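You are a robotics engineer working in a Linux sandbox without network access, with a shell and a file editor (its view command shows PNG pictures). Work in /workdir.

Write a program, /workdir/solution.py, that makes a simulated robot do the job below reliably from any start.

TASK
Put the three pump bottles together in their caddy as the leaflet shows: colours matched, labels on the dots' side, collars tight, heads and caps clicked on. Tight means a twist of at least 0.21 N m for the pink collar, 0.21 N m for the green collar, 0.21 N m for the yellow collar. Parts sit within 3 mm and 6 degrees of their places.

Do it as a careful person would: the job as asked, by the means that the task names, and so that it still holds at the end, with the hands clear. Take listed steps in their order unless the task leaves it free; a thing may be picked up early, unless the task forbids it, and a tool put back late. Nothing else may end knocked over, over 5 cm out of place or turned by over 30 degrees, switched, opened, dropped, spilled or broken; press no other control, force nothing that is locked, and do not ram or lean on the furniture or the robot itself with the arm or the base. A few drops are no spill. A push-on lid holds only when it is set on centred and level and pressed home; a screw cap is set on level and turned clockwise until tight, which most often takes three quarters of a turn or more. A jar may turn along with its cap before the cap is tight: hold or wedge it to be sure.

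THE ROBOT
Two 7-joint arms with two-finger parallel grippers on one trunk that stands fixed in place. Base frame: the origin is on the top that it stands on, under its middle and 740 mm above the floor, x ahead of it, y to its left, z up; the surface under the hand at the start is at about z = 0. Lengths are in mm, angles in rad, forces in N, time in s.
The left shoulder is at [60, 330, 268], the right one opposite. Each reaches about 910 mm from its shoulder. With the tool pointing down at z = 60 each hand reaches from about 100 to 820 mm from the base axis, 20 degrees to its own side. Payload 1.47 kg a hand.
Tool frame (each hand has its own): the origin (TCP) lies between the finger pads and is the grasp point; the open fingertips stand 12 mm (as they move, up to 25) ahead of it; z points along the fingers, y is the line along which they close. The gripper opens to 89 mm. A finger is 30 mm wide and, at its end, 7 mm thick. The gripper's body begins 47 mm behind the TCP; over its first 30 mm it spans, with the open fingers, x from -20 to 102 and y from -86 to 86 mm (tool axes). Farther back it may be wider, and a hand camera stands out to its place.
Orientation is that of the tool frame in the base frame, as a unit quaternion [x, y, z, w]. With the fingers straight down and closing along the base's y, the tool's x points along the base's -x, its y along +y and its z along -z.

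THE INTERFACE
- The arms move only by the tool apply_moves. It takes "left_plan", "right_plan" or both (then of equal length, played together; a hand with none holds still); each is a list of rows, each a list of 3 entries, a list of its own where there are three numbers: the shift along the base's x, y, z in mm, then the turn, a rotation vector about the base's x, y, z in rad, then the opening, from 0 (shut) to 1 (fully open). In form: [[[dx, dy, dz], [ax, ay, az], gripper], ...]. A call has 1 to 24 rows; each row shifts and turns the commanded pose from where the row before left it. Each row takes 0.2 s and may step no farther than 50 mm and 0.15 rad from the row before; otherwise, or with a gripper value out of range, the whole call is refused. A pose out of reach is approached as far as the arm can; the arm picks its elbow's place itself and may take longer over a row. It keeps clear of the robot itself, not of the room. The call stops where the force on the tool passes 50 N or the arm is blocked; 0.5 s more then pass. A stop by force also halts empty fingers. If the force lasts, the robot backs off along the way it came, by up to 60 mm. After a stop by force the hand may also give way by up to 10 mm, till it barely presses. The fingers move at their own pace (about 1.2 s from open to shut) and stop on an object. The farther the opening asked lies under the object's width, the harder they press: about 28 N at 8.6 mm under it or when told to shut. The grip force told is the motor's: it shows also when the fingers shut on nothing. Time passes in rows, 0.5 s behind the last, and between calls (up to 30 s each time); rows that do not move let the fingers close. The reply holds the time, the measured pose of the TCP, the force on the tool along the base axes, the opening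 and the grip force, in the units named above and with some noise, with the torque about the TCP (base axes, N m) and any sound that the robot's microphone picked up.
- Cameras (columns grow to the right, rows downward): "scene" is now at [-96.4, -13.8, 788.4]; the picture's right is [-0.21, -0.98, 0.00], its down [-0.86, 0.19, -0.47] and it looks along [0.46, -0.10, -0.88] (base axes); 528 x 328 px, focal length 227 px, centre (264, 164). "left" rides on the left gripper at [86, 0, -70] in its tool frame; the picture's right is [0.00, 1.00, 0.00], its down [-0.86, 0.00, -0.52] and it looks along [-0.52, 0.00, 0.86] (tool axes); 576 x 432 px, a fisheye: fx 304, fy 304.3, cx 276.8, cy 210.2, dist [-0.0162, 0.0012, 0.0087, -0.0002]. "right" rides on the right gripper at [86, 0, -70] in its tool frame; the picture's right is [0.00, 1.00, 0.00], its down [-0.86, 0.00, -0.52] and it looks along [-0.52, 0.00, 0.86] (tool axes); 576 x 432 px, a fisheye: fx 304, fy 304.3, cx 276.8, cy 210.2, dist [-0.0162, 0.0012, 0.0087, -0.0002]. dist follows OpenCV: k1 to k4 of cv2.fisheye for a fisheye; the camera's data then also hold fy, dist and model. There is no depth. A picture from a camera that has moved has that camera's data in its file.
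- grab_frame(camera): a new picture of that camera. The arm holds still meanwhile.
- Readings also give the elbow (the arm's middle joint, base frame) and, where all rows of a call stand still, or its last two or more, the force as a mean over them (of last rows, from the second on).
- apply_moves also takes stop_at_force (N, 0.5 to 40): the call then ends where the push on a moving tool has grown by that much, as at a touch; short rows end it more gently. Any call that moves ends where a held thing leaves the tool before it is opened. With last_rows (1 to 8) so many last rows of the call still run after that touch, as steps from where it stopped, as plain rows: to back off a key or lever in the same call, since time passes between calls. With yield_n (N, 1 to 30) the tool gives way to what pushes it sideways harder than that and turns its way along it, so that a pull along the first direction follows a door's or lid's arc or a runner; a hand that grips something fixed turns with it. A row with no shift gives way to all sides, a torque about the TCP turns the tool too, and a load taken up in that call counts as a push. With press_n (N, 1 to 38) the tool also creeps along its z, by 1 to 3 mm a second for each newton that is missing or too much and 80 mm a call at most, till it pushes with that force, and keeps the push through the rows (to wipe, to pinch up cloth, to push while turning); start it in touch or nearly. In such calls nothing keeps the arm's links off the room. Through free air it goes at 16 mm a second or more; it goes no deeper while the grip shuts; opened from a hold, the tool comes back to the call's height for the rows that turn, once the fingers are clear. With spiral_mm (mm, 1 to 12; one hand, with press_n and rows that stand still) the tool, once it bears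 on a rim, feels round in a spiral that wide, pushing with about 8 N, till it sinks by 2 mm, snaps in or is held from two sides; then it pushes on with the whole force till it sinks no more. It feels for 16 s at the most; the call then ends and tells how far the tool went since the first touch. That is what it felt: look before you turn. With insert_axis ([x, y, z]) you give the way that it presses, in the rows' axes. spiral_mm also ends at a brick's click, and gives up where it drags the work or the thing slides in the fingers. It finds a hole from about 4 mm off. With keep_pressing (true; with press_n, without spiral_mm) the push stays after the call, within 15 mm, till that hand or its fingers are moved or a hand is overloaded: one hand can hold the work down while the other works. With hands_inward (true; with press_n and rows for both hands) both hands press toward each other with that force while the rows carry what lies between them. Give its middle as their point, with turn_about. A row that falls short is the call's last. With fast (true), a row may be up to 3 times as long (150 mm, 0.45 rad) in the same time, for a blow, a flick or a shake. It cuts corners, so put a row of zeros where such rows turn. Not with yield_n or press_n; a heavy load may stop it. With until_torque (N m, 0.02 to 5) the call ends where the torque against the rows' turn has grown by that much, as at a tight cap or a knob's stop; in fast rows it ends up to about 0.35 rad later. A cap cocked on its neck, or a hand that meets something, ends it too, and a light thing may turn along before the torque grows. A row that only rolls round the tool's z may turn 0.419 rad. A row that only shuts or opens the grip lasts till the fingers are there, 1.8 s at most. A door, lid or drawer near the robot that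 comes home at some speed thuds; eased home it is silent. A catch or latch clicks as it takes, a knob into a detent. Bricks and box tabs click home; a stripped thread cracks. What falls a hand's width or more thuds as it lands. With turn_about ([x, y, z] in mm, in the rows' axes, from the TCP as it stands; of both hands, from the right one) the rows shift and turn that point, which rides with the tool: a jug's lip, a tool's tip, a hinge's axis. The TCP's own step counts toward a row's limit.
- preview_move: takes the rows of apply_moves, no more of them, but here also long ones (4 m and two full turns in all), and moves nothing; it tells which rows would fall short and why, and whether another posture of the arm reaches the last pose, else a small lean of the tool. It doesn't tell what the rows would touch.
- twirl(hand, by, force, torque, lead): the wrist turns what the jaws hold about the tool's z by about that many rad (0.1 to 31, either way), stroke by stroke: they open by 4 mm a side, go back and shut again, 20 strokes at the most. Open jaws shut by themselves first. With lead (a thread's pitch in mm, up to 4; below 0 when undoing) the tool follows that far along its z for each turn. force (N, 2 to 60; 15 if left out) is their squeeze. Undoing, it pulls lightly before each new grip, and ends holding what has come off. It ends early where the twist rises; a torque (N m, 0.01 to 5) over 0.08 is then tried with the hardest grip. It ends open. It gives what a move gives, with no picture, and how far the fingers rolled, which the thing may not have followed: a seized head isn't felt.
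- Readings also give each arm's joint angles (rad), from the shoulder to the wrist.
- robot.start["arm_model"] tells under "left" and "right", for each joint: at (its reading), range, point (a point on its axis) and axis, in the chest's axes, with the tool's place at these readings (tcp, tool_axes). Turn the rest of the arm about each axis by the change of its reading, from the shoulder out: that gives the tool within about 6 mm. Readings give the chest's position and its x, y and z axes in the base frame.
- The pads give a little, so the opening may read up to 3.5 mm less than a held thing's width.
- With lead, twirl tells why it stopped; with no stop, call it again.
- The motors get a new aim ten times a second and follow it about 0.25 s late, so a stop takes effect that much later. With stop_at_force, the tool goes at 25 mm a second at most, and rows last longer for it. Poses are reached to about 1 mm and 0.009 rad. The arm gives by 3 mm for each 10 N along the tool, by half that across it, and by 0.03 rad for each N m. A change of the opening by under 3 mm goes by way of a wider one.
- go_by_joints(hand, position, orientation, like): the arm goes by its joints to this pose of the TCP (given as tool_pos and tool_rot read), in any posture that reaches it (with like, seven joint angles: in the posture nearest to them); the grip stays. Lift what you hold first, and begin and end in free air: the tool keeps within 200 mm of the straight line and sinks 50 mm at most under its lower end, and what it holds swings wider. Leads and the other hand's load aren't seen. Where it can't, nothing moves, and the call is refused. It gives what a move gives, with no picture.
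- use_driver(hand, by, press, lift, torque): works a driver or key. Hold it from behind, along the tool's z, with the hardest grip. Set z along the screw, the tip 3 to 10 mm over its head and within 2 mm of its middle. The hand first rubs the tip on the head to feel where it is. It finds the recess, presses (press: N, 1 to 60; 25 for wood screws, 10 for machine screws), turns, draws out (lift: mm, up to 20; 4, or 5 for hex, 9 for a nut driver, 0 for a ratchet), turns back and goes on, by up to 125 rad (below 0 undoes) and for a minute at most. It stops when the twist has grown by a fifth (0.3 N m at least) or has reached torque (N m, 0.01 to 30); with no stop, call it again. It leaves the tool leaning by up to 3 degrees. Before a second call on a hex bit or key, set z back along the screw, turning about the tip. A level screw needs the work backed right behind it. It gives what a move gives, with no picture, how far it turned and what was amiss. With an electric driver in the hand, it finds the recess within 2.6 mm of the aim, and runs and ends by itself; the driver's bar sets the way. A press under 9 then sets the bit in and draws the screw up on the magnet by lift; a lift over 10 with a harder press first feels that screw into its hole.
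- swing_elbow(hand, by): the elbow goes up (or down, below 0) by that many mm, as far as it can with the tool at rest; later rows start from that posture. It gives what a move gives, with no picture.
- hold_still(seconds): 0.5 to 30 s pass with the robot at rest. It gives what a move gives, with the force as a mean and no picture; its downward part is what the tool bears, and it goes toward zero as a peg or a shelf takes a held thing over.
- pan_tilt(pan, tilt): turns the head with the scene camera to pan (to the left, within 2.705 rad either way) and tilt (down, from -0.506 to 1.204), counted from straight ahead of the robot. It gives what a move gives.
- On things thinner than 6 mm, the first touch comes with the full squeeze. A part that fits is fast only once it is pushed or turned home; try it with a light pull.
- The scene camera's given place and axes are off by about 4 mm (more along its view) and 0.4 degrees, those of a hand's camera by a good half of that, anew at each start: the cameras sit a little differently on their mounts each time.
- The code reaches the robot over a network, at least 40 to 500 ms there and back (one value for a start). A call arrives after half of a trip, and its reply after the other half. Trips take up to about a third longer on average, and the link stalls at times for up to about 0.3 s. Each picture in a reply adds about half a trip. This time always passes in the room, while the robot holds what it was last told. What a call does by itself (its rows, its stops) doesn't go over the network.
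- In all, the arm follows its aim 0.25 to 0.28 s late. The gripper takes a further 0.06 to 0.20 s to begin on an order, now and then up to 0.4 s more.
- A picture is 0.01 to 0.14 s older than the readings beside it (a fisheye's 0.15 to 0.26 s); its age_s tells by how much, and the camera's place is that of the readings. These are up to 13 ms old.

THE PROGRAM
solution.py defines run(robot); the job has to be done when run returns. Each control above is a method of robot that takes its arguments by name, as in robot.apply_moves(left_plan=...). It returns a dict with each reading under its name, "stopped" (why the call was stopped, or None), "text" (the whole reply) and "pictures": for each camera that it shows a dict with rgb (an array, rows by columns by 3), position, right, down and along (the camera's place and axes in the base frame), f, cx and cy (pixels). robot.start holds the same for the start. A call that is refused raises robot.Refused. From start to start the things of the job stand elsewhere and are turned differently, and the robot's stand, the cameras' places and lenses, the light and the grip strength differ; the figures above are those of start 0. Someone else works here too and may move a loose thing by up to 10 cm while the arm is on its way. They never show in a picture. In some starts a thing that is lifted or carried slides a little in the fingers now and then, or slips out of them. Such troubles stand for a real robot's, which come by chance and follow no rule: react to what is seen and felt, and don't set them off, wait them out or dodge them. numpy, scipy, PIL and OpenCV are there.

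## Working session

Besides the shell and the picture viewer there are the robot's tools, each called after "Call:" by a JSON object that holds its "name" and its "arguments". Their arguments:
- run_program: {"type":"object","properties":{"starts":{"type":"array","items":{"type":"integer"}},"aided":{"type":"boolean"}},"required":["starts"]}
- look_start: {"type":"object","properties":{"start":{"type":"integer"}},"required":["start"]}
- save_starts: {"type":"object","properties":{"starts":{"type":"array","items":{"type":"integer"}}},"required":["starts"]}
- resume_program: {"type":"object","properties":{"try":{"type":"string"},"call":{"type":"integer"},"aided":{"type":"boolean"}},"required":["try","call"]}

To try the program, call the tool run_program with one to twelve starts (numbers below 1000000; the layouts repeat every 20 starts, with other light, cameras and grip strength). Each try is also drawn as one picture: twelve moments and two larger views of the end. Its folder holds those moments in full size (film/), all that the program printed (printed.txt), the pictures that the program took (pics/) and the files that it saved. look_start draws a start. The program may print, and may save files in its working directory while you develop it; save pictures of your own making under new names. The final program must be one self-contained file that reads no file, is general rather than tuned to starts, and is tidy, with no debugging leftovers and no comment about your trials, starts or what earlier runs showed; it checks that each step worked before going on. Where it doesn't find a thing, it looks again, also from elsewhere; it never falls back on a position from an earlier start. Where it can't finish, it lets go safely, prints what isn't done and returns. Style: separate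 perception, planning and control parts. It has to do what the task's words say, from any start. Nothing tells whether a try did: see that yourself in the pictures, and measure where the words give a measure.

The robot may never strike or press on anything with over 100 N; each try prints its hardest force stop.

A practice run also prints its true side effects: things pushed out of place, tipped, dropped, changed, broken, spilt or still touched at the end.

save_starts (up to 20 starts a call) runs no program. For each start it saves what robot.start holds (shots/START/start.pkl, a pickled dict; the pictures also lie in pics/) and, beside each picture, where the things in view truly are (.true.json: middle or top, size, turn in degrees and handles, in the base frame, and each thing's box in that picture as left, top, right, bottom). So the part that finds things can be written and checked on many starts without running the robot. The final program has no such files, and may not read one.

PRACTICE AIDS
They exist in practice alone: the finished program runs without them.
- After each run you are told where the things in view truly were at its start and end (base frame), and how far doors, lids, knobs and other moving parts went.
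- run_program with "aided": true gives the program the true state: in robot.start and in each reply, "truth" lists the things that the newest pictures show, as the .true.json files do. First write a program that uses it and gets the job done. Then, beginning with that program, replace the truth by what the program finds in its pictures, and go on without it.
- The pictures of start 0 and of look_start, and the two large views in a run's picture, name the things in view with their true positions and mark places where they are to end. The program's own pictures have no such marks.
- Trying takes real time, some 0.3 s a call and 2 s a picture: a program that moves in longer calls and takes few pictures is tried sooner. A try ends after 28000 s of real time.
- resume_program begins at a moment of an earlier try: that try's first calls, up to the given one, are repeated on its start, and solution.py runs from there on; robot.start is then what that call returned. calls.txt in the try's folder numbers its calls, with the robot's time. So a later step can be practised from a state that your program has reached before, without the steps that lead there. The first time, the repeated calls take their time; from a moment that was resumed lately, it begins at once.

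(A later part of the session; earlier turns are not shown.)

```bash
cd /workdir && cat src/a_* src/b_*
```

```text
"""Puts three pump bottles together in their caddy.

The file has six parts: geometry, models, perception, planning, control and the job.
Lengths are in mm, angles in rad, forces in N. A pose is a 4 x 4 matrix in the base frame.
"""
import functools
import heapq
import itertools
import math
from collections import namedtuple

import cv2
import numpy as np
from scipy import ndimage
from scipy.spatial.transform import Rotation

# ======================================================================================
# Geometry
# ======================================================================================

X, Y, Z = np.eye(3)
TAU = 2 * math.pi


def turn(vector):
    """The rotation matrix of a rotation vector."""
    return cv2.Rodrigues(np.asarray(vector, float))[0]


def turn_vector(matrix):
    """The rotation vector of a rotation matrix."""
    return cv2.Rodrigues(np.ascontiguousarray(matrix))[0].ravel()


def make_pose(position=(0, 0, 0), rotation=None):
    pose = np.eye(4)
    pose[:3, 3] = position
    if rotation is not None:
        pose[:3, :3] = rotation
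    return pose


def inverse(pose):
    return make_pose(-pose[:3, 3] @ pose[:3, :3], pose[:3, :3].T)


def to_outer(pose, points):
    """Points given in the pose's own frame, in the frame that the pose is given in."""
    return np.asarray(points) @ pose[:3, :3].T + pose[:3, 3]


def to_inner(pose, points):
    return (np.asarray(points) - pose[:3, 3]) @ pose[:3, :3]


def shifted(pose, shift):
    return make_pose(pose[:3, 3] + shift, pose[:3, :3])


def turned(pose, vector, pivot):
    """The pose turned by a rotation vector about a point."""
    rotation = turn(vector)
    return make_pose(pivot + rotation @ (pose[:3, 3] - pivot), rotation @ pose[:3, :3])


def difference(goal, start):
    """The shift and the rotation vector that lead from start to goal."""
    return goal[:3, 3] - start[:3, 3], turn_vector(goal[:3, :3] @ start[:3, :3].T)


def norm(vectors):
    return np.sqrt(np.square(vectors).sum(-1))


def unit(vectors):
    return vectors / (norm(vectors)[..., None] + 1e-12)


def wrap(angle):
    return (angle + math.pi) % TAU - math.pi


def heading(vector):
    return math.atan2(vector[1], vector[0])


def level(angle):
    """The horizontal unit vector with that heading."""
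    return np.array([math.cos(angle), math.sin(angle), 0.0])


def tilt_of(pose):
    """The angle between the pose's z axis and the vertical."""
    return math.acos(np.clip(pose[2, 2], -1, 1))


def circle(count):
    return np.arange(count) * TAU / count


def ring(radius, z, count=16):
    return np.array([radius * level(angle) + z * Z for angle in circle(count)])


def lattice(xs, ys, zs):
    """All combinations of the coordinates, as an array indexed by x, y, z."""
    return np.stack(np.meshgrid(xs, ys, zs, indexing="ij"), -1).astype(float)


def axes_along(z_axis):
    """A rotation matrix whose z axis points along the vector."""
    z_axis = unit(z_axis)
    x_axis = unit(np.cross(Y if abs(z_axis[1]) < 0.9 else X, z_axis))
    return np.column_stack([x_axis, np.cross(z_axis, x_axis), z_axis])


class Block:
    """A prism with rounded upright edges: a box, a cylinder or anything between."""

    def __init__(self, frame, half, radius=0.0, white=False):
        self.frame, self.half, self.radius, self.white = frame, np.array(half, float), radius, white

    def corners(self):
        return self.vertices(4)

    def section(self, per_corner=7):
        """The corners of the cross-section, in order."""
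        corners = []
        for quarter, signs in enumerate([(1, 1), (-1, 1), (-1, -1), (1, -1)]):
            for angle in (quarter + np.linspace(0, 1, per_corner if self.radius else 1)) * TAU / 4:
                corners.append(signs * (self.half[:2] - self.radius) + self.radius * level(angle)[:2])
        return np.array(corners)

    def vertices(self, per_corner=7):
        section = self.section(per_corner)
        ends = [np.column_stack([section, np.full(len(section), z)]) for z in (-self.half[2], self.half[2])]
        return to_outer(self.frame, np.vstack(ends))

    def surface(self, spacing):
        """Points that cover the block's faces and edges."""
        steps = [np.linspace(-half, half, math.ceil(2 * half / spacing) + 1) for half in self.half]
        points = lattice(*steps).reshape(-1, 3)
        points = points[(abs(points) >= self.half - 1e-6).any(1)]
        if self.radius:
            core = np.clip(points[:, :2], self.radius - self.half[:2], self.half[:2] - self.radius)
            out = points[:, :2] - core
            points[:, :2] = core + out * np.minimum(1, self.radius / (norm(out) + 1e-9))[:, None]
        return to_outer(self.frame, points)


def box(xs, ys, zs, radius=0.0, frame=np.eye(4)):
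    low, high = np.sort([xs, ys, zs], axis=1).T
    return Block(frame @ make_pose((low + high) / 2), (high - low) / 2, radius)


def rod(start, end, radius, white=False):
    start, end = np.array(start, float), np.array(end, float)
    frame = make_pose((start + end) / 2, axes_along(end - start))
    return Block(frame, (radius, radius, norm(end - start) / 2), radius, white)


def disc(radius, bottom, top, white=False):
    return rod(bottom * Z, top * Z, radius, white)


class Solid:
    """A set of blocks, packed for distance and line-of-sight tests."""

    SLABS = np.array([level(angle) for angle in circle(12)[:6]] + [Z])

    def __init__(self, frames, halves, radii):
        self.frames, self.halves, self.radii = frames, halves, radii

    @classmethod
    def of(cls, blocks):
        return cls(np.array([block.frame for block in blocks]).reshape(-1, 4, 4),
                   np.array([block.half for block in blocks]).reshape(-1, 3),
                   np.array([block.radius for block in blocks], float))

    @classmethod
    def union(cls, solids):
        solids = [NOTHING] + list(solids)
        return cls(np.concatenate([solid.frames for solid in solids]),
                   np.concatenate([solid.halves for solid in solids]),
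                   np.concatenate([solid.radii for solid in solids]))

    def at(self, pose):
        return Solid(pose @ self.frames, self.halves, self.radii)

    def only(self, choice):
        return Solid(self.frames[choice], self.halves[choice], self.radii[choice])

    def distance(self, points):
        """The signed distance of each point from the nearest block."""
        if not len(self.radii):
            return np.full(len(points), np.inf)
        out = abs((points - self.frames[:, None, :3, 3]) @ self.frames[:, :3, :3]) - self.halves[:, None]
        radii = self.radii[:, None]
        x, y, z = out[..., 0] + radii, out[..., 1] + radii, out[..., 2]
        side = np.hypot(np.maximum(x, 0), np.maximum(y, 0)) + np.minimum(np.maximum(x, y), 0) - radii
        return (np.hypot(np.maximum(side, 0), np.maximum(z, 0)) + np.minimum(np.maximum(side, z), 0)).min(0)

    def first_hit(self, eye, points, grow=0.0):
        """Where the sight line to each point first meets a block: 0 at the eye, 1 at the point."""
        rays = points - eye
        misses = np.full(len(points), np.inf)
        if not len(points) or not len(self.radii):
            return misses
        middle = unit(rays.mean(0))
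        spread = math.acos(np.clip((unit(rays) @ middle).min(), -1, 1))
        towards = self.frames[:, :3, 3] - eye
        sizes = (norm(self.halves) + abs(grow)) / norm(towards)
        sizes = np.where(sizes < 1, np.arcsin(np.minimum(sizes, 1)), math.pi)
        near = self.only(np.arccos(np.clip(unit(towards) @ middle, -1, 1)) < spread + sizes)
        if not len(near.radii):
            return misses
        rounding = near.radii[:, None] * [1, 1, 0]
        extents = (near.halves - rounding) @ abs(self.SLABS.T) + near.radii[:, None] * (1 - self.SLABS[:, 2])
        normals = near.frames[:, :3, :3] @ self.SLABS.T
        offsets = (near.frames[:, None, :3, 3] - eye) @ normals
        rates = 1 / (rays @ normals + 1e-9)
        middles, spans = offsets * rates, (extents[:, None] + grow) * abs(rates)
        enter, leave = (middles - spans).max(2), (middles + spans).min(2)
        return np.where((enter < leave) & (leave > 0), enter, np.inf).min(0)


NOTHING = Solid.of([])


# ======================================================================================
# Models of the parts, the furniture and the robot
# ======================================================================================

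COLOURS = ("pink", "green", "yellow")
STEPS = ("bottle", "pump", "collar", "head", "cap")
HANDS = ("left", "right")

# A part's z axis points up when it is assembled; labels, nozzles and the caddy's dots face its -y.
POCKETS = {"pink": -75.0, "green": 0.0, "yellow": 75.0}
SEAT_HEIGHTS = {"bottle": 10.0, "pump": 116.0, "collar": 103.0, "head": 136.5, "cap": 94.0}
CADDY_HEIGHT = 40.0
BOARD_HEIGHT = 8.0
RACK_HEIGHT = 116.0
LEAFLET_SHEET = make_pose((0, 0, 0), turn(Y * math.radians(30.3)))
TABLE = ((20.0, 700.0), (-740.0, 530.0))

# A mark tells poses with like outlines apart. Its score is gain * (layer - reference - threshold),
# with the reference taken at a second set of points if there is one.
Mark = namedtuple("Mark", "points normals layer gain threshold reference", defaults=[None])


class Shape:
    """What a kind of thing looks like, in its own frame."""

    def __init__(self, blocks, contours=None, tint=0.5, marks=(), spins=1, flips=False, spacing=3.0):
        self.blocks = blocks
        self.solid = Solid.of(blocks)
        self.contours = contours or blocks
        self.contour_vertices = [block.vertices() for block in self.contours]
        self.tint = tint
        self.marks = marks
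        self.middle = blocks[0].frame[:3, 3]
        self.vertices = np.vstack([block.corners for block in blocks])
        self.size = norm(self.vertices - self.middle).max()
        self.cloud = np.vstack([block.surface(spacing) for block in blocks])
        turns = [np.eye(4)] + [turned(np.eye(4), X * math.pi, self.middle)] * flips
        self.lookalikes = [flip @ make_pose(rotation=turn(Z * spin)) for flip in turns for spin in circle(spins)]


def square(half, zs, radius=0.0, x=0.0):
    return box((x - half, x + half), (-half, half), zs, radius)


def make_shapes():
    label = lattice([-10, 0, 10], [-23], [44, 56, 68]).reshape(-1, 3)
    nozzle = np.array([[0, -y, 10.5] for y in (11.5, 12.5, 13.5)])
    pockets = [square(23.75, (CADDY_HEIGHT, CADDY_HEIGHT), x=x) for x in POCKETS.values()]
    dots = [rod((x, -39, 20), (x, -37, 20), 6.0) for x in POCKETS.values()]
    return {
        "bottle": Shape([square(22.9, (0, 83), 5.0), disc(17.1, 83, 89), disc(11.05, 89, 106)],
                        spins=4, flips=True,
                        marks=[Mark(label, -Y, "tint", -4.0, 0.25), Mark(ring(7, 100, 6), None, "tint", 8.0, 0.25)]),
        "pump": Shape([disc(6.5, 2.6, 17), disc(10.6, 0, 2.6), disc(5.6, -27, 0),
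                       disc(2.85, 17, 29, white=True), disc(2.0, -96, -27, white=True)], spacing=2.5),
        "collar": Shape([disc(15.55, 0, 18)], flips=True,
                        marks=[Mark(ring(9.8, 18), Z, "luma", 3.0, -0.2, ring(13.8, 18)),
                               Mark(ring(9.8, 0), -Z, "luma", -3.0, -0.2, ring(13.8, 0))]),
        "head": Shape([disc(8.5, 0, 15), rod((0, -7, 10.5), (0, -14.7, 10.5), 2.4)], spins=24, flips=True,
                      marks=[Mark(nozzle, None, "tint", 4.0, 0.15),
                             Mark(ring(1.5, 15, 6), Z, "luma", 2.0, -0.25, ring(6.5, 15, 6)),
                             Mark(ring(1.5, 0, 6), -Z, "luma", -2.0, -0.25, ring(6.5, 0, 6))], spacing=2.5),
        "cap": Shape([disc(19.3, 0, 64), disc(20.0, 0, 8)], tint=0.2, flips=True,
                     marks=[Mark(ring(20, 4), ring(1, 0), "tint", 4.0, 0.0, ring(19.3, 16))]),
        "caddy": Shape([box((-114, 114), (-38, 38), (0, CADDY_HEIGHT), 12.0)] + dots, spacing=4.0,
                       contours=[box((-114, 114), (-38, 38), (CADDY_HEIGHT, CADDY_HEIGHT), 12.0)] + pockets),
        "board": Shape([box((-120, 120), (-125, 125), (0, BOARD_HEIGHT), 10.0)], tint=0.17, spacing=5.0,
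                       contours=[box((-120, 120), (-125, 125), (BOARD_HEIGHT, BOARD_HEIGHT), 10.0)]),
        "rack": Shape([box((-15, 15), (-102, 102), (108, RACK_HEIGHT))]
                      + [box((-17, 17), (side * 93, side * 103), (0, RACK_HEIGHT)) for side in (-1, 1)],
                      spacing=4.0),
        "leaflet": Shape([box((-2, 6), (-215, 215), (0, 310), frame=LEAFLET_SHEET),
                          box((0, 200), (-215, 215), (0, 6)), box((100, 200), (-215, 215), (0, 170))],
                         contours=[box((0, 0), (-210, 210), (7, 306), frame=LEAFLET_SHEET)], spacing=9.0),
        "post": Shape([disc(43, 0, 85), box((-130, 62), (-26, 26), (78, 104)),
                       rod((0, 0, 90), (-110, 0, 600), 27)], spacing=7.0),
    }


SHAPES = make_shapes()


class Thing:
    """Something on the table, with what is believed about it."""

    def __init__(self, kind, colour=None, pose=None):
        self.kind, self.colour, self.shape = kind, colour, SHAPES[kind]
        self.name = f"{colour} {kind}" if colour else kind
        self.pose = pose
        self.since = 0  # the first view that shows it where it is now
        self.seated = False
        self.last_place = None  # where to look for it if its pose is not known

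    def at(self, pose):
        return Thing(self.kind, self.colour, pose)

    @property
    def middle(self):
        return to_outer(self.pose, self.shape.middle)

    @property
    def solid(self):
        return self.shape.solid.at(self.pose)

    @property
    def cloud(self):
        return to_outer(self.pose, self.shape.cloud)


def other_hand(hand):
    return HANDS[1 - HANDS.index(hand)]


FULL_OPENING = 89.0
CAMERA_MOUNT = make_pose((85.65, 0, -70.25), turn(Y * -0.5433) @ turn(Z * math.pi / 2))
HAND_BODY = [box((-22, 22), (-45, 45), (-78, -47)), box((-38, 38), (-52, 52), (-150, -76), 30.0),
             box((-57, -30), (-18, 18), (-120, -77)), disc(48, -250, -150)]
HAND_CAMERA = [box((66, 107), (-18, 18), (-100, -57)), box((30, 90), (-18, 18), (-127, -82))]


def finger_angle(opening):
    return math.asin((opening / 2 - 9) / 55)


def tip_reach(opening):
    """How far the fingertips stand ahead of the tool's origin."""
    return 55 * math.cos(finger_angle(opening)) - 29.9


def finger_blocks(opening):
    """The fingers and their knuckles, in the tool frame."""
    inner, tip, angle = opening / 2, tip_reach(opening), finger_angle(opening) + 0.42
    knuckle = np.array([35 + 50 * math.sin(angle), -91 + 50 * math.cos(angle)])
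    blocks = []
    for side in (-1, 1):
        blocks.append(box((-15, 15), (side * inner, side * (inner + 9)), (tip - 8, tip)))
        blocks.append(box((-15, 15), (side * inner, side * (inner + 12.5)), (tip - 46, tip - 8)))
        for start, end in (((inner + 11, tip - 46), knuckle), ((35, -91), knuckle)):
            ends = np.array([[0, side * start[0], start[1]], [0, side * end[0], end[1]]])
            along = unit(ends[1] - ends[0])
            frame = make_pose(ends.mean(0), np.column_stack([X, np.cross(along, X), along]))
            blocks.append(Block(frame, (17, 9, norm(ends[1] - ends[0]) / 2 + 7)))
    return blocks


class Kinematics:
    """One arm's joints, as a product of turns about their axes."""

    LINK_RADIUS = 52.0

    def __init__(self, model, chest):
        self.zero = np.array(model["at"])
        self.limits = np.array(model["range"])
        self.points = to_outer(chest, model["point"])
        self.axes = unit(np.array(model["axis"]) @ chest[:3, :3].T)
        tool_axes = Rotation.from_matrix(np.array(model["tool_axes"]).T).as_matrix()
        self.tool = chest @ make_pose(model["tcp"], tool_axes)
        self.base = self.points[0] * [1, 1, 0]
        self.cross = np.cross(np.eye(3), self.axes[:, None])

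    def forward(self, joints):
        """The tool's pose, and a point on each joint's axis with that axis."""
        angles = (joints - self.zero)[:, None, None]
        turns = np.eye(3) + np.sin(angles) * self.cross + (1 - np.cos(angles)) * (self.cross @ self.cross)
        links = np.tile(np.eye(4), (7, 1, 1))
        links[:, :3, :3] = turns
        links[:, :3, 3] = self.points - (turns @ self.points[:, :, None])[..., 0]
        for index in range(1, 7):
            links[index] = links[index - 1] @ links[index]
        points = (links[:, :3, :3] @ self.points[:, :, None])[..., 0] + links[:, :3, 3]
        return links[6] @ self.tool, points, (links[:, :3, :3] @ self.axes[:, :, None])[..., 0]

    def follow(self, joints, goal, rounds=4, untwist=False):
        """The joints that reach the goal with the least motion, as the arm picks them, or None."""
        joints = np.array(joints, float)
        for _ in range(rounds + 1):
            tool, points, axes = self.forward(joints)
            shift, rotation = difference(goal, tool)
            error = np.concatenate([shift / 300, rotation])
            twist = np.zeros(7)
            twist[2] = -0.5 * joints[2] * untwist
            if norm(error) < 0.003 and abs(twist[2]) < 0.02:
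                return joints
            levers = (tool[:3, 3] - points) / 300
            speeds = axes[:, [1, 2, 0]] * levers[:, [2, 0, 1]] - axes[:, [2, 0, 1]] * levers[:, [1, 2, 0]]
            jacobian = np.hstack([speeds, axes]).T
            error = error * min(1, 0.4 / (norm(error) + 1e-9)) - jacobian @ twist
            joints += twist + jacobian.T @ np.linalg.solve(jacobian @ jacobian.T + 1e-4 * np.eye(6), error)
        return None

    def natural(self, goal):
        """The joints for a pose with the tool pointing down and the elbow up, or None."""
        bearing = heading(goal[:3, 3] - self.base)
        roll = wrap(bearing - heading(goal[:3, 0]))
        joints = self.follow([bearing * self.axes[0, 2], 0, 0, 2, 0, 1.3, roll], goal, 25, untwist=True)
        if joints is None:
            return None
        joints[6] = wrap(joints[6])
        return joints if self.slack(joints) > 0.1 else None

    def slack(self, joints):
        """How far the joints are from their nearest limit."""
        return min((joints - self.limits[:, 0]).min(), (self.limits[:, 1] - joints).min())

    def spine(self, joints):
        """Points along the middle of the arm, from its foot to above the wrist."""
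        tool, points, _ = self.forward(joints)
        return np.array([self.base, points[1], points[3], points[5], to_outer(tool, -Z * 240)])

    def blocks(self, joints):
        spine = self.spine(joints)
        links = [rod(start, end, self.LINK_RADIUS) for start, end in zip(spine, spine[1:])]
        return links + [rod(self.base, self.base + Z * 14, 64)]
```

```bash
cd /workdir && sed -n 1,400p src/c_*
```

```text
# ======================================================================================
# Perception
# ======================================================================================

EDGE_BIAS = 0.4  # px by which a coloured outline shows inside its true place
EDGE_NOISE = 0.45  # px
FAIR_FIT, GOOD_FIT = 0.38, 0.52  # shares of an outline that lie on edges in the pictures

# What is expected of a pose: it is near the anchor, with these spreads of shift and turn along the axes.
Prior = namedtuple("Prior", "anchor axes spread")
Edges = namedtuple("Edges", "points normals offsets expected")
# quality is the share of an outline that lies on edges, lead tells how surely the part's sides are told
# apart, and merit ranks rival fits.
Fit = namedtuple("Fit", "merit quality lead pose")
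NO_FIT = Fit(0.0, 0.0, 0.0, None)


def layer(logs, name):
    """Brightness or the strength of a colour, from log RGB values relative to the table's."""
    if name == "luma":
        return logs.mean(-1)
    red, blue = logs[..., 0] - logs[..., 1], logs[..., 2] - logs[..., 1]
    if name == "pink":
        return np.maximum(0.88 * red + 0.47 * blue, 0)
    if name == "green":
        return np.maximum(-0.9 * red - 0.2 * blue, 0)
    if name == "yellow":
        return np.maximum(-0.9 * blue - 1.35 * abs(red), 0)
    return np.clip(0.55 * red - 0.83 * blue, 0, 0.25)


class Camera:
    """What is learnt about a hand's camera: how it sits on its mount, and the table's colour in it."""

    def __init__(self):
        self.offset = np.eye(4)
        self.balance(np.full(3, 110.0))

    def balance(self, table_colour):
        levels = np.arange(256)[:, None, None] / table_colour
        self.logs = np.log(0.92 * levels + 0.08).astype(np.float32)


class View:
    """A picture from a hand's camera, with the robot's shape when it was taken."""

    def __init__(self, picture, camera, robot_solid, number):
        self.image = np.ascontiguousarray(picture["rgb"], np.uint8)
        self.camera, self.robot_solid, self.number = camera, robot_solid, number
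        axes = np.column_stack([picture["right"], picture["down"], picture["along"]])
        self.told_pose = make_pose(picture["position"], Rotation.from_matrix(axes).as_matrix())
        self.focal = np.array([picture["f"], picture["fy"]])
        self.centre = np.array([picture["cx"], picture["cy"]])
        self.distortion = np.append(np.asarray(picture["dist"])[::-1], 1.0)

    @property
    def pose(self):
        return self.told_pose @ self.camera.offset

    @property
    def eye(self):
        return self.pose[:3, 3]

    def project(self, points):
        """The pixels of the points, and which of them fall into the usable part of the picture."""
        local = to_inner(self.pose, points)
        radius = np.hypot(local[..., 0], local[..., 1]) + 1e-9
        angle = np.arctan2(radius, local[..., 2])
        scale = angle * np.polyval(self.distortion, np.minimum(angle, 1.3) ** 2) / radius
        pixels = local[..., :2] * scale[..., None] * self.focal + self.centre
        inside = (abs(pixels - [288, 193]) < [282, 187]).all(-1) & (angle < 1.0)
        return pixels, inside

    def rays(self, pixels):
        flat = (pixels - self.centre) / self.focal
        radius = norm(flat) + 1e-9
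        angle = radius
        for _ in range(5):
            angle = radius / np.polyval(self.distortion, angle ** 2)
        local = np.concatenate([flat * (np.sin(angle) / radius)[..., None], np.cos(angle)[..., None]], -1)
        return local @ self.pose[:3, :3].T

    def colours(self, pixels):
        """RGB values at a two-dimensional array of pixels."""
        return cv2.remap(self.image, pixels.astype(np.float32), None, cv2.INTER_LINEAR)

    def layer(self, name, colours=None):
        return layer(cv2.LUT(self.image if colours is None else colours, self.camera.logs), name)

    def free_pixels(self, solid):
        """A coarse mask of the pixels that do not show the solid."""
        height, width = self.image.shape[:2]
        columns, rows = np.meshgrid(np.arange(4, width, 8), np.arange(4, height, 8))
        ends = self.eye + self.rays(np.column_stack([columns.ravel(), rows.ravel()]))
        free = np.isinf(solid.first_hit(self.eye, ends, 2.0)).reshape(rows.shape)
        return cv2.resize(free.astype(np.float32), (width, height))

    def cover(self, things):
        """A mask of the pixels that the things take up."""
        mask = np.zeros(self.image.shape[:2], np.uint8)
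        for thing in things:
            for block in thing.shape.blocks:
                pixels, inside = self.project(to_outer(thing.pose, block.corners))
                if inside.any():
                    cv2.fillConvexPoly(mask, cv2.convexHull(pixels.round().astype(np.int32)), 1)
        return cv2.dilate(mask, np.ones((5, 5), np.uint8)) > 0


def vote(evidence, points, doubt=0.6):
    """The weighted mean of image values at the points, over (view, values, weights) triples."""
    total, weight = np.zeros(points.shape[:-1]), np.full(points.shape[:-1], doubt)
    for view, values, weights in evidence:
        pixels, inside = view.project(points)
        columns, rows = (pixels[inside] + 0.5).astype(int).T
        total[inside] += values[rows, columns] * weights[rows, columns]
        weight[inside] += weights[rows, columns]
    return total / weight


def peaks(scores, count, spacing):
    """The indices of the highest local maxima."""
    indices = np.argwhere(scores >= ndimage.maximum_filter(scores, spacing))
    return [tuple(index) for index in indices[np.argsort(-scores[tuple(indices.T)])[:count]]]


def table_grid(step, z):
    (near, far), (right, left) = TABLE
    return lattice(np.arange(near, far, step), np.arange(right, left, step), [z])[:, :, 0]


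# ---- Outlines and edges --------------------------------------------------------------

def outline(thing, view):
    """Points on the thing's outline, their outward normals, which are white, and which have it behind them."""
    shape, eye = thing.shape, to_inner(thing.pose, view.eye)
    axes = axes_along(shape.middle - eye)
    step = np.clip(shape.size * view.focal[0] / norm(shape.middle - eye) / 16, 1.5, 5)
    points, tangents, white, backed = [], [], [], []
    for index, (block, vertices) in enumerate(zip(shape.contours, shape.contour_vertices)):
        flat = (vertices - eye) @ axes
        flat = flat[:, :2] / np.maximum(flat[:, 2:], 20) * view.focal[0]
        starts = cv2.convexHull(flat.astype(np.float32), returnPoints=False)[:, 0]
        ends = np.roll(starts, -1)
        lengths = norm(flat[ends] - flat[starts]) + 1e-9
        marks = np.arange(0, lengths.sum(), step)
        sides = np.minimum(np.searchsorted(lengths.cumsum(), marks, "right"), len(starts) - 1)
        along = vertices[ends[sides]] - vertices[starts[sides]]
        found = vertices[ends[sides]] - along * ((lengths.cumsum()[sides] - marks) / lengths[sides])[:, None]
        hits = np.full(len(found), np.inf)
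        if shape.contours is shape.blocks and len(shape.blocks) > 1:
            others = shape.solid.only([not other.white and other is not block for other in shape.blocks])
            hits = others.first_hit(eye, found, -0.8 if block.white else 0.2)
        keep = hits > 0.999 if block.white else np.isinf(hits)
        points.append(found[keep])
        tangents.append(along[keep])
        white.append(np.full(keep.sum(), block.white))
        backed.append(np.isfinite(hits[keep]))
    points = np.vstack(points)
    normals = unit(np.cross(np.vstack(tangents), points - eye))
    return to_outer(thing.pose, points), normals @ thing.pose[:3, :3].T, np.concatenate(white), np.concatenate(backed)


def find_edges(thing, view, others, twins, reach):
    """Looks for the thing's outline within reach (px) of where it is expected.

    Points behind other things are left out. White points count only against the thing's own colour,
    coloured ones only against anything else.
    The normals come back scaled to px per mm, the offsets in px.
    """
    points, normals, white, backed = outline(thing, view)
    eye = view.eye
    pixels, usable = view.project(points)
    usable &= others.first_hit(eye, points, 0.5) > 1
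    usable &= view.robot_solid.first_hit(eye, points, 0.5) > 1
    if white.any():
        backed |= np.isfinite(twins.first_hit(eye, points, -0.8))
    usable &= np.where(white, backed, np.isinf(twins.first_hit(eye, points, 0.8)))
    points, normals, white, pixels = points[usable], normals[usable], white[usable], pixels[usable]
    if not len(points):
        return Edges(points, normals, np.zeros(0), 0)
    scale = view.focal[0] / norm(points - eye)
    outward = view.project(points + normals / scale[:, None])[0] - pixels
    steps = np.arange(-reach - 4, reach + 4.1, 0.5)
    colours = view.colours(pixels[:, None] + steps[:, None] * outward[:, None])
    if thing.colour:
        values = view.layer(thing.colour, colours) * np.where(white, -0.6, 1)[:, None]
        contrast = (values[:, 3:-13] + values[:, 5:-11] - values[:, 11:-5] - values[:, 13:-3]) / 2
        least = 0.35 * thing.shape.tint * np.where(white, 0.4, 1)
    else:
        values = view.layer("luma", colours)
        contrast, least = abs(values[:, 6:-10] - values[:, 10:-6]), 0.07
    best = (contrast * (1 - 0.4 * (steps[8:-8] / reach) ** 2)).argmax(1)
    rows = np.arange(len(points))
    window = colours[rows[:, None], best[:, None] + np.arange(2, 15)].astype(float)
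    inner, outer = window[:, :2].mean(1), window[:, -2:].mean(1)
    step = inner - outer
    share = ((window - outer[:, None]) * step[:, None]).sum(2) / (norm(step)[:, None] ** 2 + 1e-6)
    fine = (np.clip(share, -0.2, 1.2)[:, 1:-1].sum(1) - 5.5) * 0.5
    found = (contrast[rows, best] > least) & (abs(fine) < 1.6) & (norm(step) > 7)
    offsets = steps[best + 8] + fine + (EDGE_BIAS * ~white if thing.colour else 0)
    return Edges(points[found], (normals * scale[:, None])[found], offsets[found], len(points))


def edge_slopes(edges, pivot):
    """How the edges' places change with a shift and a turn about the pivot."""
    return np.hstack([edges.normals, np.cross(edges.points - pivot, edges.normals)])


def robust_step(slopes, offsets, weights, stiffness, pull, tolerance):
    """Weighted least squares with a prior, giving way to outliers."""
    step = np.zeros(len(pull))
    for _ in range(4):
        weighted = slopes.T * weights / (1 + ((offsets - slopes @ step) / tolerance) ** 2) ** 2
        step = np.linalg.solve(weighted @ slopes + stiffness, weighted @ offsets + stiffness @ pull)
    return step


def loose_prior(pose, shift=15.0, angle=0.3):
    return Prior(pose, np.eye(3), [shift] * 3 + [angle] * 3)


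def upright_prior(pose, shift=15.0, lean=0.002):
    return Prior(pose, np.eye(3), [shift, shift, 0.1, lean, lean, 0.3])


# ---- Candidate poses -----------------------------------------------------------------

def trial_rotations(kind):
    """Ways that a part may stand, lean or lie, grouped by tilt."""
    spins = circle(24)[:6] if kind == "bottle" else [0]
    groups = [[turn(Z * spin) for spin in spins]]
    for tilts, ways in [([25, 47, 68], circle(24))] + [([90], ways) for ways in circle(24).reshape(2, 4, 3).swapaxes(0, 1)]:
        groups.append([turn(Z * way) @ turn(Y * math.radians(tilt)) for tilt in tilts for way in ways.flat])
    return groups


def template(shape, step):
    """Points inside and just outside the coloured blocks, relative to the middle, with their weights."""
    solid = shape.solid.only([not block.white for block in shape.blocks])
    span = np.arange(-80, 80, step)
    points = lattice(span, span, span).reshape(-1, 3)
    distances = solid.distance(points + shape.middle)
    pick = np.random.default_rng(0).permutation
    core = pick(points[(distances < -1) & (distances > -3 * step)])[:120]
    shell = pick(points[(distances > step) & (distances < 2.6 * step)])[:120]
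    return np.vstack([core, shell]), np.repeat([1 / len(core), -0.7 / len(shell)], [len(core), len(shell)])


def match_template(evidence, thing, place, supports):
    """The best poses near a place, one for each group of tilts, from where the colour fills space."""
    shape = thing.shape
    step, roam = (4.0, 7) if shape.size > 30 and thing.kind != "pump" else (2.5, 5)
    points, weights = template(shape, step)
    reach = math.ceil(norm(points).max() / step) + 1
    trials = [[(rotation, support - ((shape.vertices - shape.middle) @ rotation[2]).min())
               for rotation in group for support in supports(rotation)] for group in trial_rotations(thing.kind)]
    heights = [height for group in trials for _, height in group]
    span = np.arange(-reach - roam, reach + roam + 1) * step
    levels = np.arange(min(heights) - reach * step, max(heights) + (reach + 1) * step, step)
    volume = vote(evidence, lattice(place[0] + span, place[1] + span, levels))
    strides = np.array(volume.strides) // volume.itemsize
    shifts = lattice(np.arange(-roam, roam + 1), np.arange(-roam, roam + 1), [0]).reshape(-1, 3)
    bases = ((shifts + [reach + roam, reach + roam, 0]) @ strides).astype(int)
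    matches = []
    for group in filter(None, trials):
        best = []
        for rotation, height in group:
            cells = np.round((points @ rotation.T + (height - levels[0]) * Z) / step).astype(int) @ strides
            scores = volume.ravel()[bases[:, None] + cells] @ weights
            middle = [place[0], place[1], height] + shifts[scores.argmax()] * step
            best.append((scores.max(), make_pose(middle - rotation @ shape.middle, rotation)))
        matches.append(max(best, key=lambda match: match[0]))
    return matches


def triangulate_features(views):
    """Points in space at which the pictures show the same small pattern."""
    detector, matcher = cv2.SIFT_create(700, contrastThreshold=0.02), cv2.BFMatcher()
    features = []
    for view in views:
        spots, codes = detector.detectAndCompute(cv2.cvtColor(view.image, cv2.COLOR_RGB2GRAY), None)
        if len(spots) > 10:
            features.append((view.eye, view.rays(np.array([spot.pt for spot in spots])), codes))
    points = [np.zeros((0, 3))]
    for (eye_a, rays_a, codes_a), (eye_b, rays_b, codes_b) in itertools.combinations(features, 2):
        pairs = [(first.queryIdx, first.trainIdx) for first, second in matcher.knnMatch(codes_a, codes_b, 2)
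                 if first.distance < 0.8 * second.distance]
        if not pairs:
            continue
        a, b = rays_a[[pair[0] for pair in pairs]], rays_b[[pair[1] for pair in pairs]]
        across = np.cross(a, b)
        range_a = (np.cross(eye_b - eye_a, b) * across).sum(1) / (norm(across) ** 2 + 1e-9)
        gap = abs(unit(across) @ (eye_b - eye_a))
        points.append((eye_a + a * range_a[:, None])[(gap < 4) & (range_a > 100) & (norm(across) > 0.15)])
    return np.vstack(points)


# ---- The scene -----------------------------------------------------------------------

class Scene:
    """Everything on the table, kept up to date from the hand cameras' pictures."""

    def __init__(self):
        self.cameras = {hand: Camera() for hand in HANDS}
        self.views = []
        self.view_count = 0
        self.caddy = Thing("caddy")
        self.parts = {(kind, colour): Thing(kind, colour) for kind in STEPS for colour in COLOURS}
        self.boards = []
        self.leaflet, self.rack = Thing("leaflet"), Thing("rack")
        self.post = Thing("post", pose=np.eye(4))

    def add_view(self, hand, picture, robot_solid):
        view = View(picture, self.cameras[hand], robot_solid, self.view_count)
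        self.views = self.views[-44:] + [view]
        self.view_count += 1
        return view

    def things(self, without=()):
        """All things whose place is known, except the boards."""
        things = [self.caddy, self.leaflet, self.rack, self.post, *self.parts.values()]
        names = [thing.name for thing in without]
        return [thing for thing in things if thing.pose is not None and thing.name not in names]

    def moved(self, thing, pose):
        """Notes that the earlier pictures no longer hold for the thing."""
        thing.pose, thing.since = pose, self.view_count

    def seat(self, part):
        """The part's pose in the finished set, centred on what it goes onto."""
        seat = self.caddy.pose @ make_pose((POCKETS[part.colour], 0, SEAT_HEIGHTS[part.kind]))
        base = self.parts["pump" if part.kind == "head" else "bottle", part.colour]
        if base.seated and base is not part:
            seat[:2, 3] = base.pose[:2, 3]
        return seat

    def loose_parts(self):
        return [part for part in self.parts.values() if part.pose is not None and not part.seated]

    def views_of(self, thing, count=6):
        """The nearest pictures that show the thing where it is now."""
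        middle = thing.middle
        views = [view for view in self.views if view.number >= thing.since and view.project(middle)[1]]
        return sorted(views, key=lambda view: norm(view.eye - middle))[:count]

    def supports(self, place):
        """The heights of the surfaces on which something near the place may rest."""
        heights = [0.0]
        if any(board.solid.distance(place[None] * [1, 1, 0])[0] < 30 for board in self.boards):
            heights.append(BOARD_HEIGHT)
        if self.caddy.pose is not None and self.caddy.solid.distance(place[None] * [1, 1, 0])[0] < 5:
            heights += [SEAT_HEIGHTS["bottle"], CADDY_HEIGHT]
        return heights

    # -- Fitting outlines to edges

    def edges(self, thing, views, reach):
        others = self.things([thing])
        twins = Solid.union(other.solid for other in others if thing.colour and other.colour == thing.colour)
        solid = Solid.union(other.solid for other in others)
        return [find_edges(thing, view, solid, twins, reach) for view in views]

    def fit(self, jobs, reaches, calibrate=False):
        """Moves things, and if asked the cameras too, till their outlines lie on edges in the pictures.

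        Each job is a thing with its views and its prior.
        """
        cameras = list(self.cameras.values()) if calibrate else []
        size = 6 * (len(jobs) + len(cameras))
        for reach in reaches:
            stiffness, pull, rows = np.zeros((size, size)), np.zeros(size), []
            for index, (thing, views, prior) in enumerate(jobs):
                own = slice(6 * index, 6 * index + 6)
                axes = np.kron(np.eye(2), prior.axes)
                stiffness[own, own] = axes / np.square(prior.spread) @ axes.T
                pull[own] = np.concatenate([to_outer(prior.anchor, thing.shape.middle) - thing.middle,
                                            difference(prior.anchor, thing.pose)[1]])
                for view, edges in zip(views, self.edges(thing, views, reach)):
                    slopes = np.zeros((len(edges.offsets), size))
                    slopes[:, own] = edge_slopes(edges, thing.middle)
                    if calibrate:
                        start = 6 * (len(jobs) + cameras.index(view.camera))
                        to_camera = np.kron(np.eye(2), view.pose[:3, :3])
                        slopes[:, start:start + 6] = -edge_slopes(edges, view.eye) @ to_camera
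                    weight = min(1, thing.shape.size ** 0.5 * 4 / max(edges.expected, 1)) / EDGE_NOISE ** 2
                    rows.append((slopes, edges.offsets, np.full(len(slopes), weight)))
            for index, camera in enumerate(cameras, len(jobs)):
                own = slice(6 * index, 6 * index + 6)
                stiffness[own, own] = np.diag(np.repeat([3.0, 0.005], 3) ** -2)
                pull[own] = np.concatenate(difference(np.eye(4), camera.offset))
            if not rows:
                return
            step = robust_step(*map(np.concatenate, zip(*rows)), stiffness, pull, 0.5 + reach / 2).reshape(-1, 6)
            for (thing, _, _), change in zip(jobs, step):
                thing.pose = shifted(turned(thing.pose, change[3:], thing.middle), change[:3])
            for camera, change in zip(cameras, step[len(jobs):]):
                camera.offset = camera.offset @ make_pose(change[:3], turn(change[3:]))
```

```bash
cd /workdir && sed -n 401,760p src/c_*
```

```text
    def quality(self, thing, views):
        """The share of the thing's visible outline that lies on edges in the pictures."""
        edges = self.edges(thing, views, 3)
        on_edge = sum(np.exp(-(each.offsets / 1.3) ** 2).sum() for each in edges)
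        return on_edge / (sum(each.expected for each in edges) + 5)

    def mark_score(self, thing, pose, views):
        """How well the pictures show labels, nozzles, rims and holes where this pose puts them."""
        others = Solid.union(other.solid for other in self.things([thing]))
        body = thing.shape.solid.only([0]).at(pose)
        score = 0.0
        for mark in thing.shape.marks:
            name = thing.colour if mark.layer == "tint" else mark.layer
            points = to_outer(pose, mark.points)
            total, weight = 0.0, 0.04
            for view in views:
                pixels, seen = view.project(points)
                towards = view.eye - points
                if mark.normals is None:
                    weights = np.isinf(body.first_hit(view.eye, points, 1.5)) * 1.0
                else:
                    weights = np.maximum((mark.normals @ pose[:3, :3].T * unit(towards)).sum(1) - 0.2, 0)
                weights *= seen * (250 / norm(towards)) ** 2
                if not weights.any():
                    continue
                weights *= Solid.union([others, view.robot_solid]).first_hit(view.eye, points) > 1
                values = view.layer(name, view.colours(pixels[None]))[0]
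                if mark.reference is not None:
                    reference = view.project(to_outer(pose, mark.reference))[0]
                    values = values - view.layer(name, view.colours(reference[None]))[0]
                total += (weights * np.clip(values - mark.threshold, -0.25, 0.25)).mean()
                weight += weights.mean()
            score += mark.gain * total / weight
        return score

    def choose_lookalike(self, thing):
        """Turns the thing to the one among its like poses that its marks speak for.

        Gives their score, and its lead over the best pose that is turned clearly otherwise.
        """
        views = self.views_of(thing, 30 if thing.kind == "bottle" else 4)
        poses = [thing.pose @ lookalike for lookalike in thing.shape.lookalikes]
        scores = [self.mark_score(thing, pose, views) + 0.4 * (pose[2, 2] > 0.5) for pose in poses]
        thing.pose = poses[np.argmax(scores)]
        rivals = [score for score, pose in zip(scores, poses) if np.trace(pose[:3, :3].T @ thing.pose[:3, :3]) < 2.2]
        return max(scores), max(scores) - max(rivals, default=-1.0)

    def resting_heights(self, thing, place, rotation):
        """The heights at which the part's lowest point may be; an upright pump can only hang."""
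        if thing.kind == "pump" and rotation[2, 2] > 0.95:
            return [RACK_HEIGHT + thing.shape.vertices[:, 2].min()]
        return self.supports(place) if place[2] < RACK_HEIGHT else []

    def resting_prior(self, thing, lean=0.27, gap=4.5):
        """The prior for a part that stands or lies flat on a surface, if it does within that lean and gap."""
        shape, rotation = thing.shape, thing.pose[:3, :3]
        up = rotation[2]
        lying_round = thing.kind != "bottle" and abs(up[2]) < 0.7
        flat = unit(up * [1, 1, 0]) if lying_round else np.round(up / abs(up).max() * 0.51)
        correction = np.cross(rotation @ flat, Z)
        if norm(correction) > lean:
            return None
        pose = turned(thing.pose, correction, thing.middle)
        solid_vertices = shape.blocks[0].corners if thing.kind == "head" else shape.vertices
        bottom = to_outer(pose, solid_vertices)[:, 2].min()
        drop = min((height - bottom for height in self.resting_heights(thing, thing.middle, rotation)), key=abs)
        if abs(drop) > gap:
            return None
        along = unit(pose[:3, 2] * [1, 1, 0]) if lying_round else X
        axes = np.column_stack([along, np.cross(Z, along), Z])
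        return Prior(shifted(pose, Z * drop), axes, [15, 15, 0.1, 0.3 if lying_round else 0.002, 0.002, 0.3])

    def refine(self, part, reaches=(5, 3, 2)):
        """Fits a loose part to the pictures that show it."""
        views = self.views_of(part)
        sway = 0.01 if part.kind == "pump" and tilt_of(part.pose) < 0.1 else 0.3
        self.fit([(part, views, loose_prior(part.pose, angle=sway))], reaches)
        marks, lead = self.choose_lookalike(part)
        self.fit([(part, views, loose_prior(part.pose, angle=sway))], (2, 2))
        quality, prior = self.quality(part, views), self.resting_prior(part)
        fits = [Fit(quality + 0.05 * marks, quality, lead, part.pose)]
        if prior:
            part.pose = prior.anchor
            self.fit([(part, views, prior)], (3, 2, 2))
            quality = self.quality(part, views)
            fits.append(Fit(quality + 0.05 * marks + 0.08, quality, lead, part.pose))
        best = max(fits, key=lambda fit: fit.merit)
        part.pose = best.pose
        return best

    # -- Finding things

    def evidence(self, thing, views):
        """For each view, where it shows the thing's colour and how much each pixel counts."""
        known = [other for other in self.things([thing]) if other.kind not in ("leaflet", "post")]
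        twins = [other for other in known if other.colour == thing.colour]
        big = [other.solid for other in self.things() if other.kind in ("leaflet", "post")]
        triples = []
        for view in views:
            values = np.clip(view.layer(thing.colour) / thing.shape.tint * 3 - 0.9, 0, 1)
            weights = view.free_pixels(Solid.union([view.robot_solid, *big])) * ~view.cover(twins)
            triples.append((view, values, weights * np.where(view.cover(known), 0.3 + 0.7 * values, 1)))
        return triples

    def candidate_places(self, thing, evidence, near):
        """The places at which the pictures agree most on a patch of the thing's colour and size."""
        heights = [{"bottle": 25, "cap": 25, "pump": RACK_HEIGHT + 8}.get(thing.kind, 11)]
        if near is not None:
            heights += [CADDY_HEIGHT + 10] + [8] * (thing.kind == "pump")
        radius = {"bottle": 22, "cap": 17, "collar": 13}.get(thing.kind, 7) / 4
        found = []
        for height in heights:
            grid = table_grid(4, height)
            votes = vote(evidence, grid)
            scores = ndimage.gaussian_filter(votes, radius / 2)
            scores -= 0.6 * ndimage.gaussian_filter(votes, radius * 1.8)
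            if near is not None:
                scores *= 1 / (1 + (norm((grid - near)[..., :2]) / 400) ** 2)
            found += [(scores[index], grid[index]) for index in peaks(scores, 3, 9)]
        found.sort(key=lambda entry: -entry[0])
        return [place for score, place in found[:3] if score > max(0.08, 0.5 * found[0][0])]

    def find(self, part, near=None):
        """Searches the pictures that still hold for the part, and gives the best fit."""
        fits = [NO_FIT if part.pose is None else self.refine(part)]
        views = [view for view in self.views if view.number >= part.since]
        evidence = self.evidence(part, views)
        matches = []
        for place in self.candidate_places(part, evidence, near):
            shown = [triple for triple in evidence if triple[0].project(place)[1]]
            matches += match_template(shown, part, place,
                                      lambda rotation: self.resting_heights(part, place, rotation))
        matches.sort(key=lambda match: -match[0])
        for score, pose in matches[:7]:
            if score > 0.75 * matches[0][0]:
                part.pose = pose
                fits.append(self.refine(part, (6, 4, 3, 2)))
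        best = max(fits, key=lambda fit: fit.merit)
        if best.pose is not None and best.quality < 0.6 and (part.kind != "pump" or tilt_of(best.pose) > 0.1):
            for twist in np.vstack([np.eye(3), -np.eye(3)]) * [0.2, 0.2, 0.4]:
                part.pose = best.pose @ turned(np.eye(4), twist, part.shape.middle)
                fits.append(self.refine(part, (9, 7, 5, 4, 3, 2)))
            best = max(fits, key=lambda fit: fit.merit)
        part.pose = best.pose if best.quality > FAIR_FIT else None
        return best

    def learn_table_colour(self):
        grid = table_grid(12, 0).reshape(-1, 3)
        for camera in self.cameras.values():
            logs = []
            for view in (view for view in self.views if view.camera is camera):
                pixels, seen = view.project(grid)
                seen &= view.robot_solid.first_hit(view.eye, grid) > 1
                logs.append(np.log(view.colours(pixels[None])[0][seen] + 1.0))
            logs = np.vstack(logs)
            camera.balance(np.exp(np.median(logs - logs[:, 1:2], 0) + np.median(logs[:, 1])))

    def find_leaflet(self):
        """Finds the leaning sheet from its print: the plane that holds most of the raised features."""
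        points = triangulate_features(self.views)
        points = points[(points[:, 2] > 25) & (points[:, 2] < 275) & (abs(points[:, 0] - 550) < 250)]
        feet = points - points[:, 2:] * LEAFLET_SHEET[:3, 2] / LEAFLET_SHEET[2, 2]
        best, best_angle = feet[:0], 0.0
        for angle in np.arange(-0.3, 0.3, 0.01):
            depths = feet @ level(angle)
            for depth in np.arange(300, 700, 3):
                if (abs(depths - depth) < 5).sum() > len(best):
                    best, best_angle = feet[abs(depths - depth) < 5], angle
        if len(best) >= 15:
            axes = turn(Z * best_angle)
            depths, sides = (best @ axes)[:, :2].T
            sides = max((sides[(sides >= start) & (sides < start + 420)] for start in sides), key=len)
            middle = [np.median(depths), (sides.min() + sides.max()) / 2, 0]
            self.leaflet.pose = make_pose(axes @ middle, axes)
            views = self.views_of(self.leaflet, 10)
            play = max(210 - np.ptp(sides) / 2, 4)
            poses = [self.leaflet.pose @ make_pose(Y * side) for side in np.arange(-play, play, 2)]
            self.leaflet.pose = max(poses, key=lambda pose: self.quality(self.leaflet.at(pose), views))

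    def find_caddy(self):
        """Finds the caddy by the rims of its three pockets, then the side that has the dots."""
        caddy = self.caddy
        views = [view for view in self.views if view.number >= caddy.since]
        evidence = []
        for view in views:
            luma = view.layer("luma")
            detail = np.clip(luma - cv2.GaussianBlur(luma, (0, 0), 6), -0.2, 0.2)
            evidence.append((view, detail, view.free_pixels(view.robot_solid)))
        grid = table_grid(2.5, CADDY_HEIGHT)
        relief = vote(evidence, grid, 1.5).astype(np.float32)
        span = np.arange(-44, 45) * 2.5
        pockets = Solid.of(caddy.shape.contours[1:])
        scores = []
        for angle in circle(72)[:36]:
            flat = lattice(span, span, [CADDY_HEIGHT]).reshape(-1, 3) @ turn(Z * angle)
            inside = Solid(pockets.frames, pockets.halves + Z * 50, pockets.radii).distance(flat)
            kernel = (np.sign(inside) * (abs(inside) < 6)).reshape(len(span), -1)
            scores.append(cv2.filter2D(relief, -1, kernel - (kernel != 0) * kernel.sum() / abs(kernel).sum()))
        results = []
        for index, row, column in peaks(np.array(scores), 3, 9):
            caddy.pose = make_pose(grid[row, column] * [1, 1, 0], turn(Z * circle(72)[index]))
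            views = self.views_of(caddy, 8)
            self.fit([(caddy, views, upright_prior(caddy.pose))], (6, 4, 3))
            results.append((self.quality(caddy, views), caddy.pose))
        quality, pose = max(results, key=lambda result: result[0])
        caddy.pose = pose
        return quality

    def dots_score(self, pose):
        """How strongly the pictures show the three dots where this pose of the caddy puts them."""
        score = 0.0
        for colour, x in POCKETS.items():
            dot = to_outer(pose, [[x, -38, 20]])
            others = Solid.union(part.solid for part in self.things([self.caddy]))
            total, weight = 0.0, 0.1
            for view in self.views_of(self.caddy, 20):
                pixels, seen = view.project(dot)
                facing = -pose[:3, 1] @ unit(view.eye - dot[0]) - 0.2
                if seen[0] and facing > 0 and Solid.union([others, view.robot_solid]).first_hit(view.eye, dot) > 1:
                    total += facing * (min(view.layer(colour, view.colours(pixels[None]))[0, 0], 0.3) - 0.1)
                    weight += facing
            score += total / weight
        return score

    def orient_caddy(self):
        """Turns the caddy's frame so that the dots face its -y; gives the lead over the other way."""
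        poses = [self.caddy.pose, self.caddy.pose @ make_pose(rotation=turn(Z * math.pi))]
        scores = [self.dots_score(pose) for pose in poses]
        self.caddy.pose = poses[np.argmax(scores)]
        return abs(scores[0] - scores[1])

    def find_boards(self):
        self.boards = []
        wood = Thing("board", "wood")
        grid = table_grid(5, BOARD_HEIGHT)
        votes = vote(self.evidence(wood, self.views), grid)
        scores = ndimage.uniform_filter(votes, 49, mode="constant")
        for index in peaks(scores, 2, 60):
            if scores[index] > 0.35:
                board = Thing("board", "wood", make_pose(grid[index] * [1, 1, 0]))
                self.fit([(board, self.views_of(board, 8), upright_prior(board.pose))], (14, 10, 7, 5, 3, 2))
                self.boards.append(board)

    def find_rack(self):
        """The rack is where the pumps hang."""
        pumps = [self.parts["pump", colour] for colour in COLOURS]
        feet = np.array([pump.pose[:3, 3] * [1, 1, 0] for pump in pumps if pump.pose is not None])
        if len(feet) == len(pumps):
            along = np.linalg.svd(feet - feet.mean(0))[2][0]
            self.rack.pose = make_pose(feet.mean(0), turn(Z * (heading(along) + math.pi / 2)))

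    def find_parts(self):
        """Finds the loose parts, the big ones first so that they are not mistaken for the small."""
        for kind in ("bottle", "pump", "cap", "collar", "head"):
            for colour in COLOURS:
                part = self.parts[kind, colour]
                if not part.seated:
                    self.find(part, part.last_place)
            if kind == "pump" and self.rack.pose is None:
                self.find_rack()

    def calibrate(self):
        """Learns how the cameras sit on their mounts from the caddy and the parts that rest flat."""
        jobs = [(self.caddy, self.views_of(self.caddy, 24), upright_prior(self.caddy.pose))]
        for part in self.parts.values():
            prior = part.pose is not None and part.kind in ("bottle", "collar") and self.resting_prior(part, 0.02, 1.0)
            if prior:
                jobs.append((part, self.views_of(part, 10), prior))
        self.fit(jobs, (5, 3, 2, 2), calibrate=True)

    # -- Keeping up with changes

    def still_there(self, part, first):
        """Whether the pictures from that number on show the part where it is believed to be.

        None if they show too little of that place.
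        """
        trial = part.at(part.pose)
        trial.since = first
        if sum(edges.expected for edges in self.edges(trial, self.views_of(trial), 2)) < 25:
            return None
        return self.refine(trial, (7, 5, 3, 2)).quality > FAIR_FIT and norm(trial.middle - part.middle) < 4

    def update(self, part, first):
        """Fits the part anew, forgetting the pictures before that number if it has moved since."""
        if part.pose is not None:
            part.last_place = part.middle
            if self.still_there(part, first) is False:
                part.since = max(part.since, first)
        return self.find(part, part.last_place)

    def update_neighbours(self, part, place, first):
        """Looks in the newest pictures for other parts near a place that are not where they were."""
        for other in self.loose_parts():
            if other is not part and norm((other.middle - place)[:2]) < 260 and self.still_there(other, first) is False:
                trial = other.at(None)
                trial.since = first
                if self.find(trial, other.middle).quality > GOOD_FIT and norm(trial.middle - other.middle) < 130:
                    other.pose, other.since = trial.pose, first

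    def follow(self, thing, riders, views):
        """Fits something in the set to new pictures and shifts what sits on it along; gives the quality."""
        trial = thing.at(thing.pose)
        for reaches in ((5, 3, 2), (14, 10, 7, 5, 3, 2)):
            self.fit([(trial, views, upright_prior(thing.pose, 15.0 if thing is self.caddy else 1.5))], reaches)
            quality = self.quality(trial, views)
            if quality > FAIR_FIT:
                change = trial.pose @ inverse(thing.pose)
                for each in [thing] + riders:
                    each.pose = change @ each.pose
                break
        return quality

    def follow_set(self, colour, views):
        """Fits the caddy, then the bottle and the pump of that colour; tells whether the caddy was there."""
        seated = [part for part in self.parts.values() if part.seated]
        if self.follow(self.caddy, seated, views) <= FAIR_FIT:
            return False
        stack = [part for part in seated if part.colour == colour]
        for index, part in enumerate(stack[:2]):
            if part.kind == "bottle" or len(stack) == 3:
                self.follow(part, stack[index + 1:] if index == 0 else [], views)
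        return True

    def seat_error(self, part, views):
        """By how much the pictures show the part above its seat, leaning, and turned; None if they do not show it."""
        seat = self.seat(part)
        trial = part.at(seat)
        spin = 0.15 if part.kind == "head" else 0.01
        self.fit([(trial, views, Prior(seat, np.eye(3), [0.4, 0.4, 6, 0.03, 0.03, spin]))], (12, 8, 5, 3, 2, 2))
        if self.quality(trial, views) < FAIR_FIT:
            return None
        shift, rotation = difference(trial.pose, seat)
        return shift[2], norm(rotation[:2]), rotation[2]

    def fit_hold(self, part, tool, hold, view):
        """How the part sits between the fingers: its pose in the tool frame, and whether it has slid."""
        anchor = tool @ hold
        along = anchor[:3, 2] if abs(hold[1, 2]) < 0.5 else tool[:3, 2]
        axes = np.column_stack([np.cross(tool[:3, 1], along), tool[:3, 1], along])
        spin = 0.15 if part.kind == "head" else 0.005
        fits = []
        for across, lengthwise, swing, reaches in ((0.8, 0.25, 0.01, (5, 3, 2)), (6, 6, 0.2, (20, 14, 9, 6, 4, 3, 2))):
            trial = part.at(anchor)
            self.fit([(trial, [view], Prior(anchor, axes, [across, 0.3, lengthwise, 0.006, swing, spin]))], reaches)
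            fits.append((self.quality(trial, [view]), trial))
        (firm_quality, firm), (free_quality, free) = fits
        slid = free_quality > firm_quality + 0.15 or norm(firm.middle - part.at(anchor).middle) > 1.8
        return inverse(tool) @ (free if slid else firm).pose, slid
```

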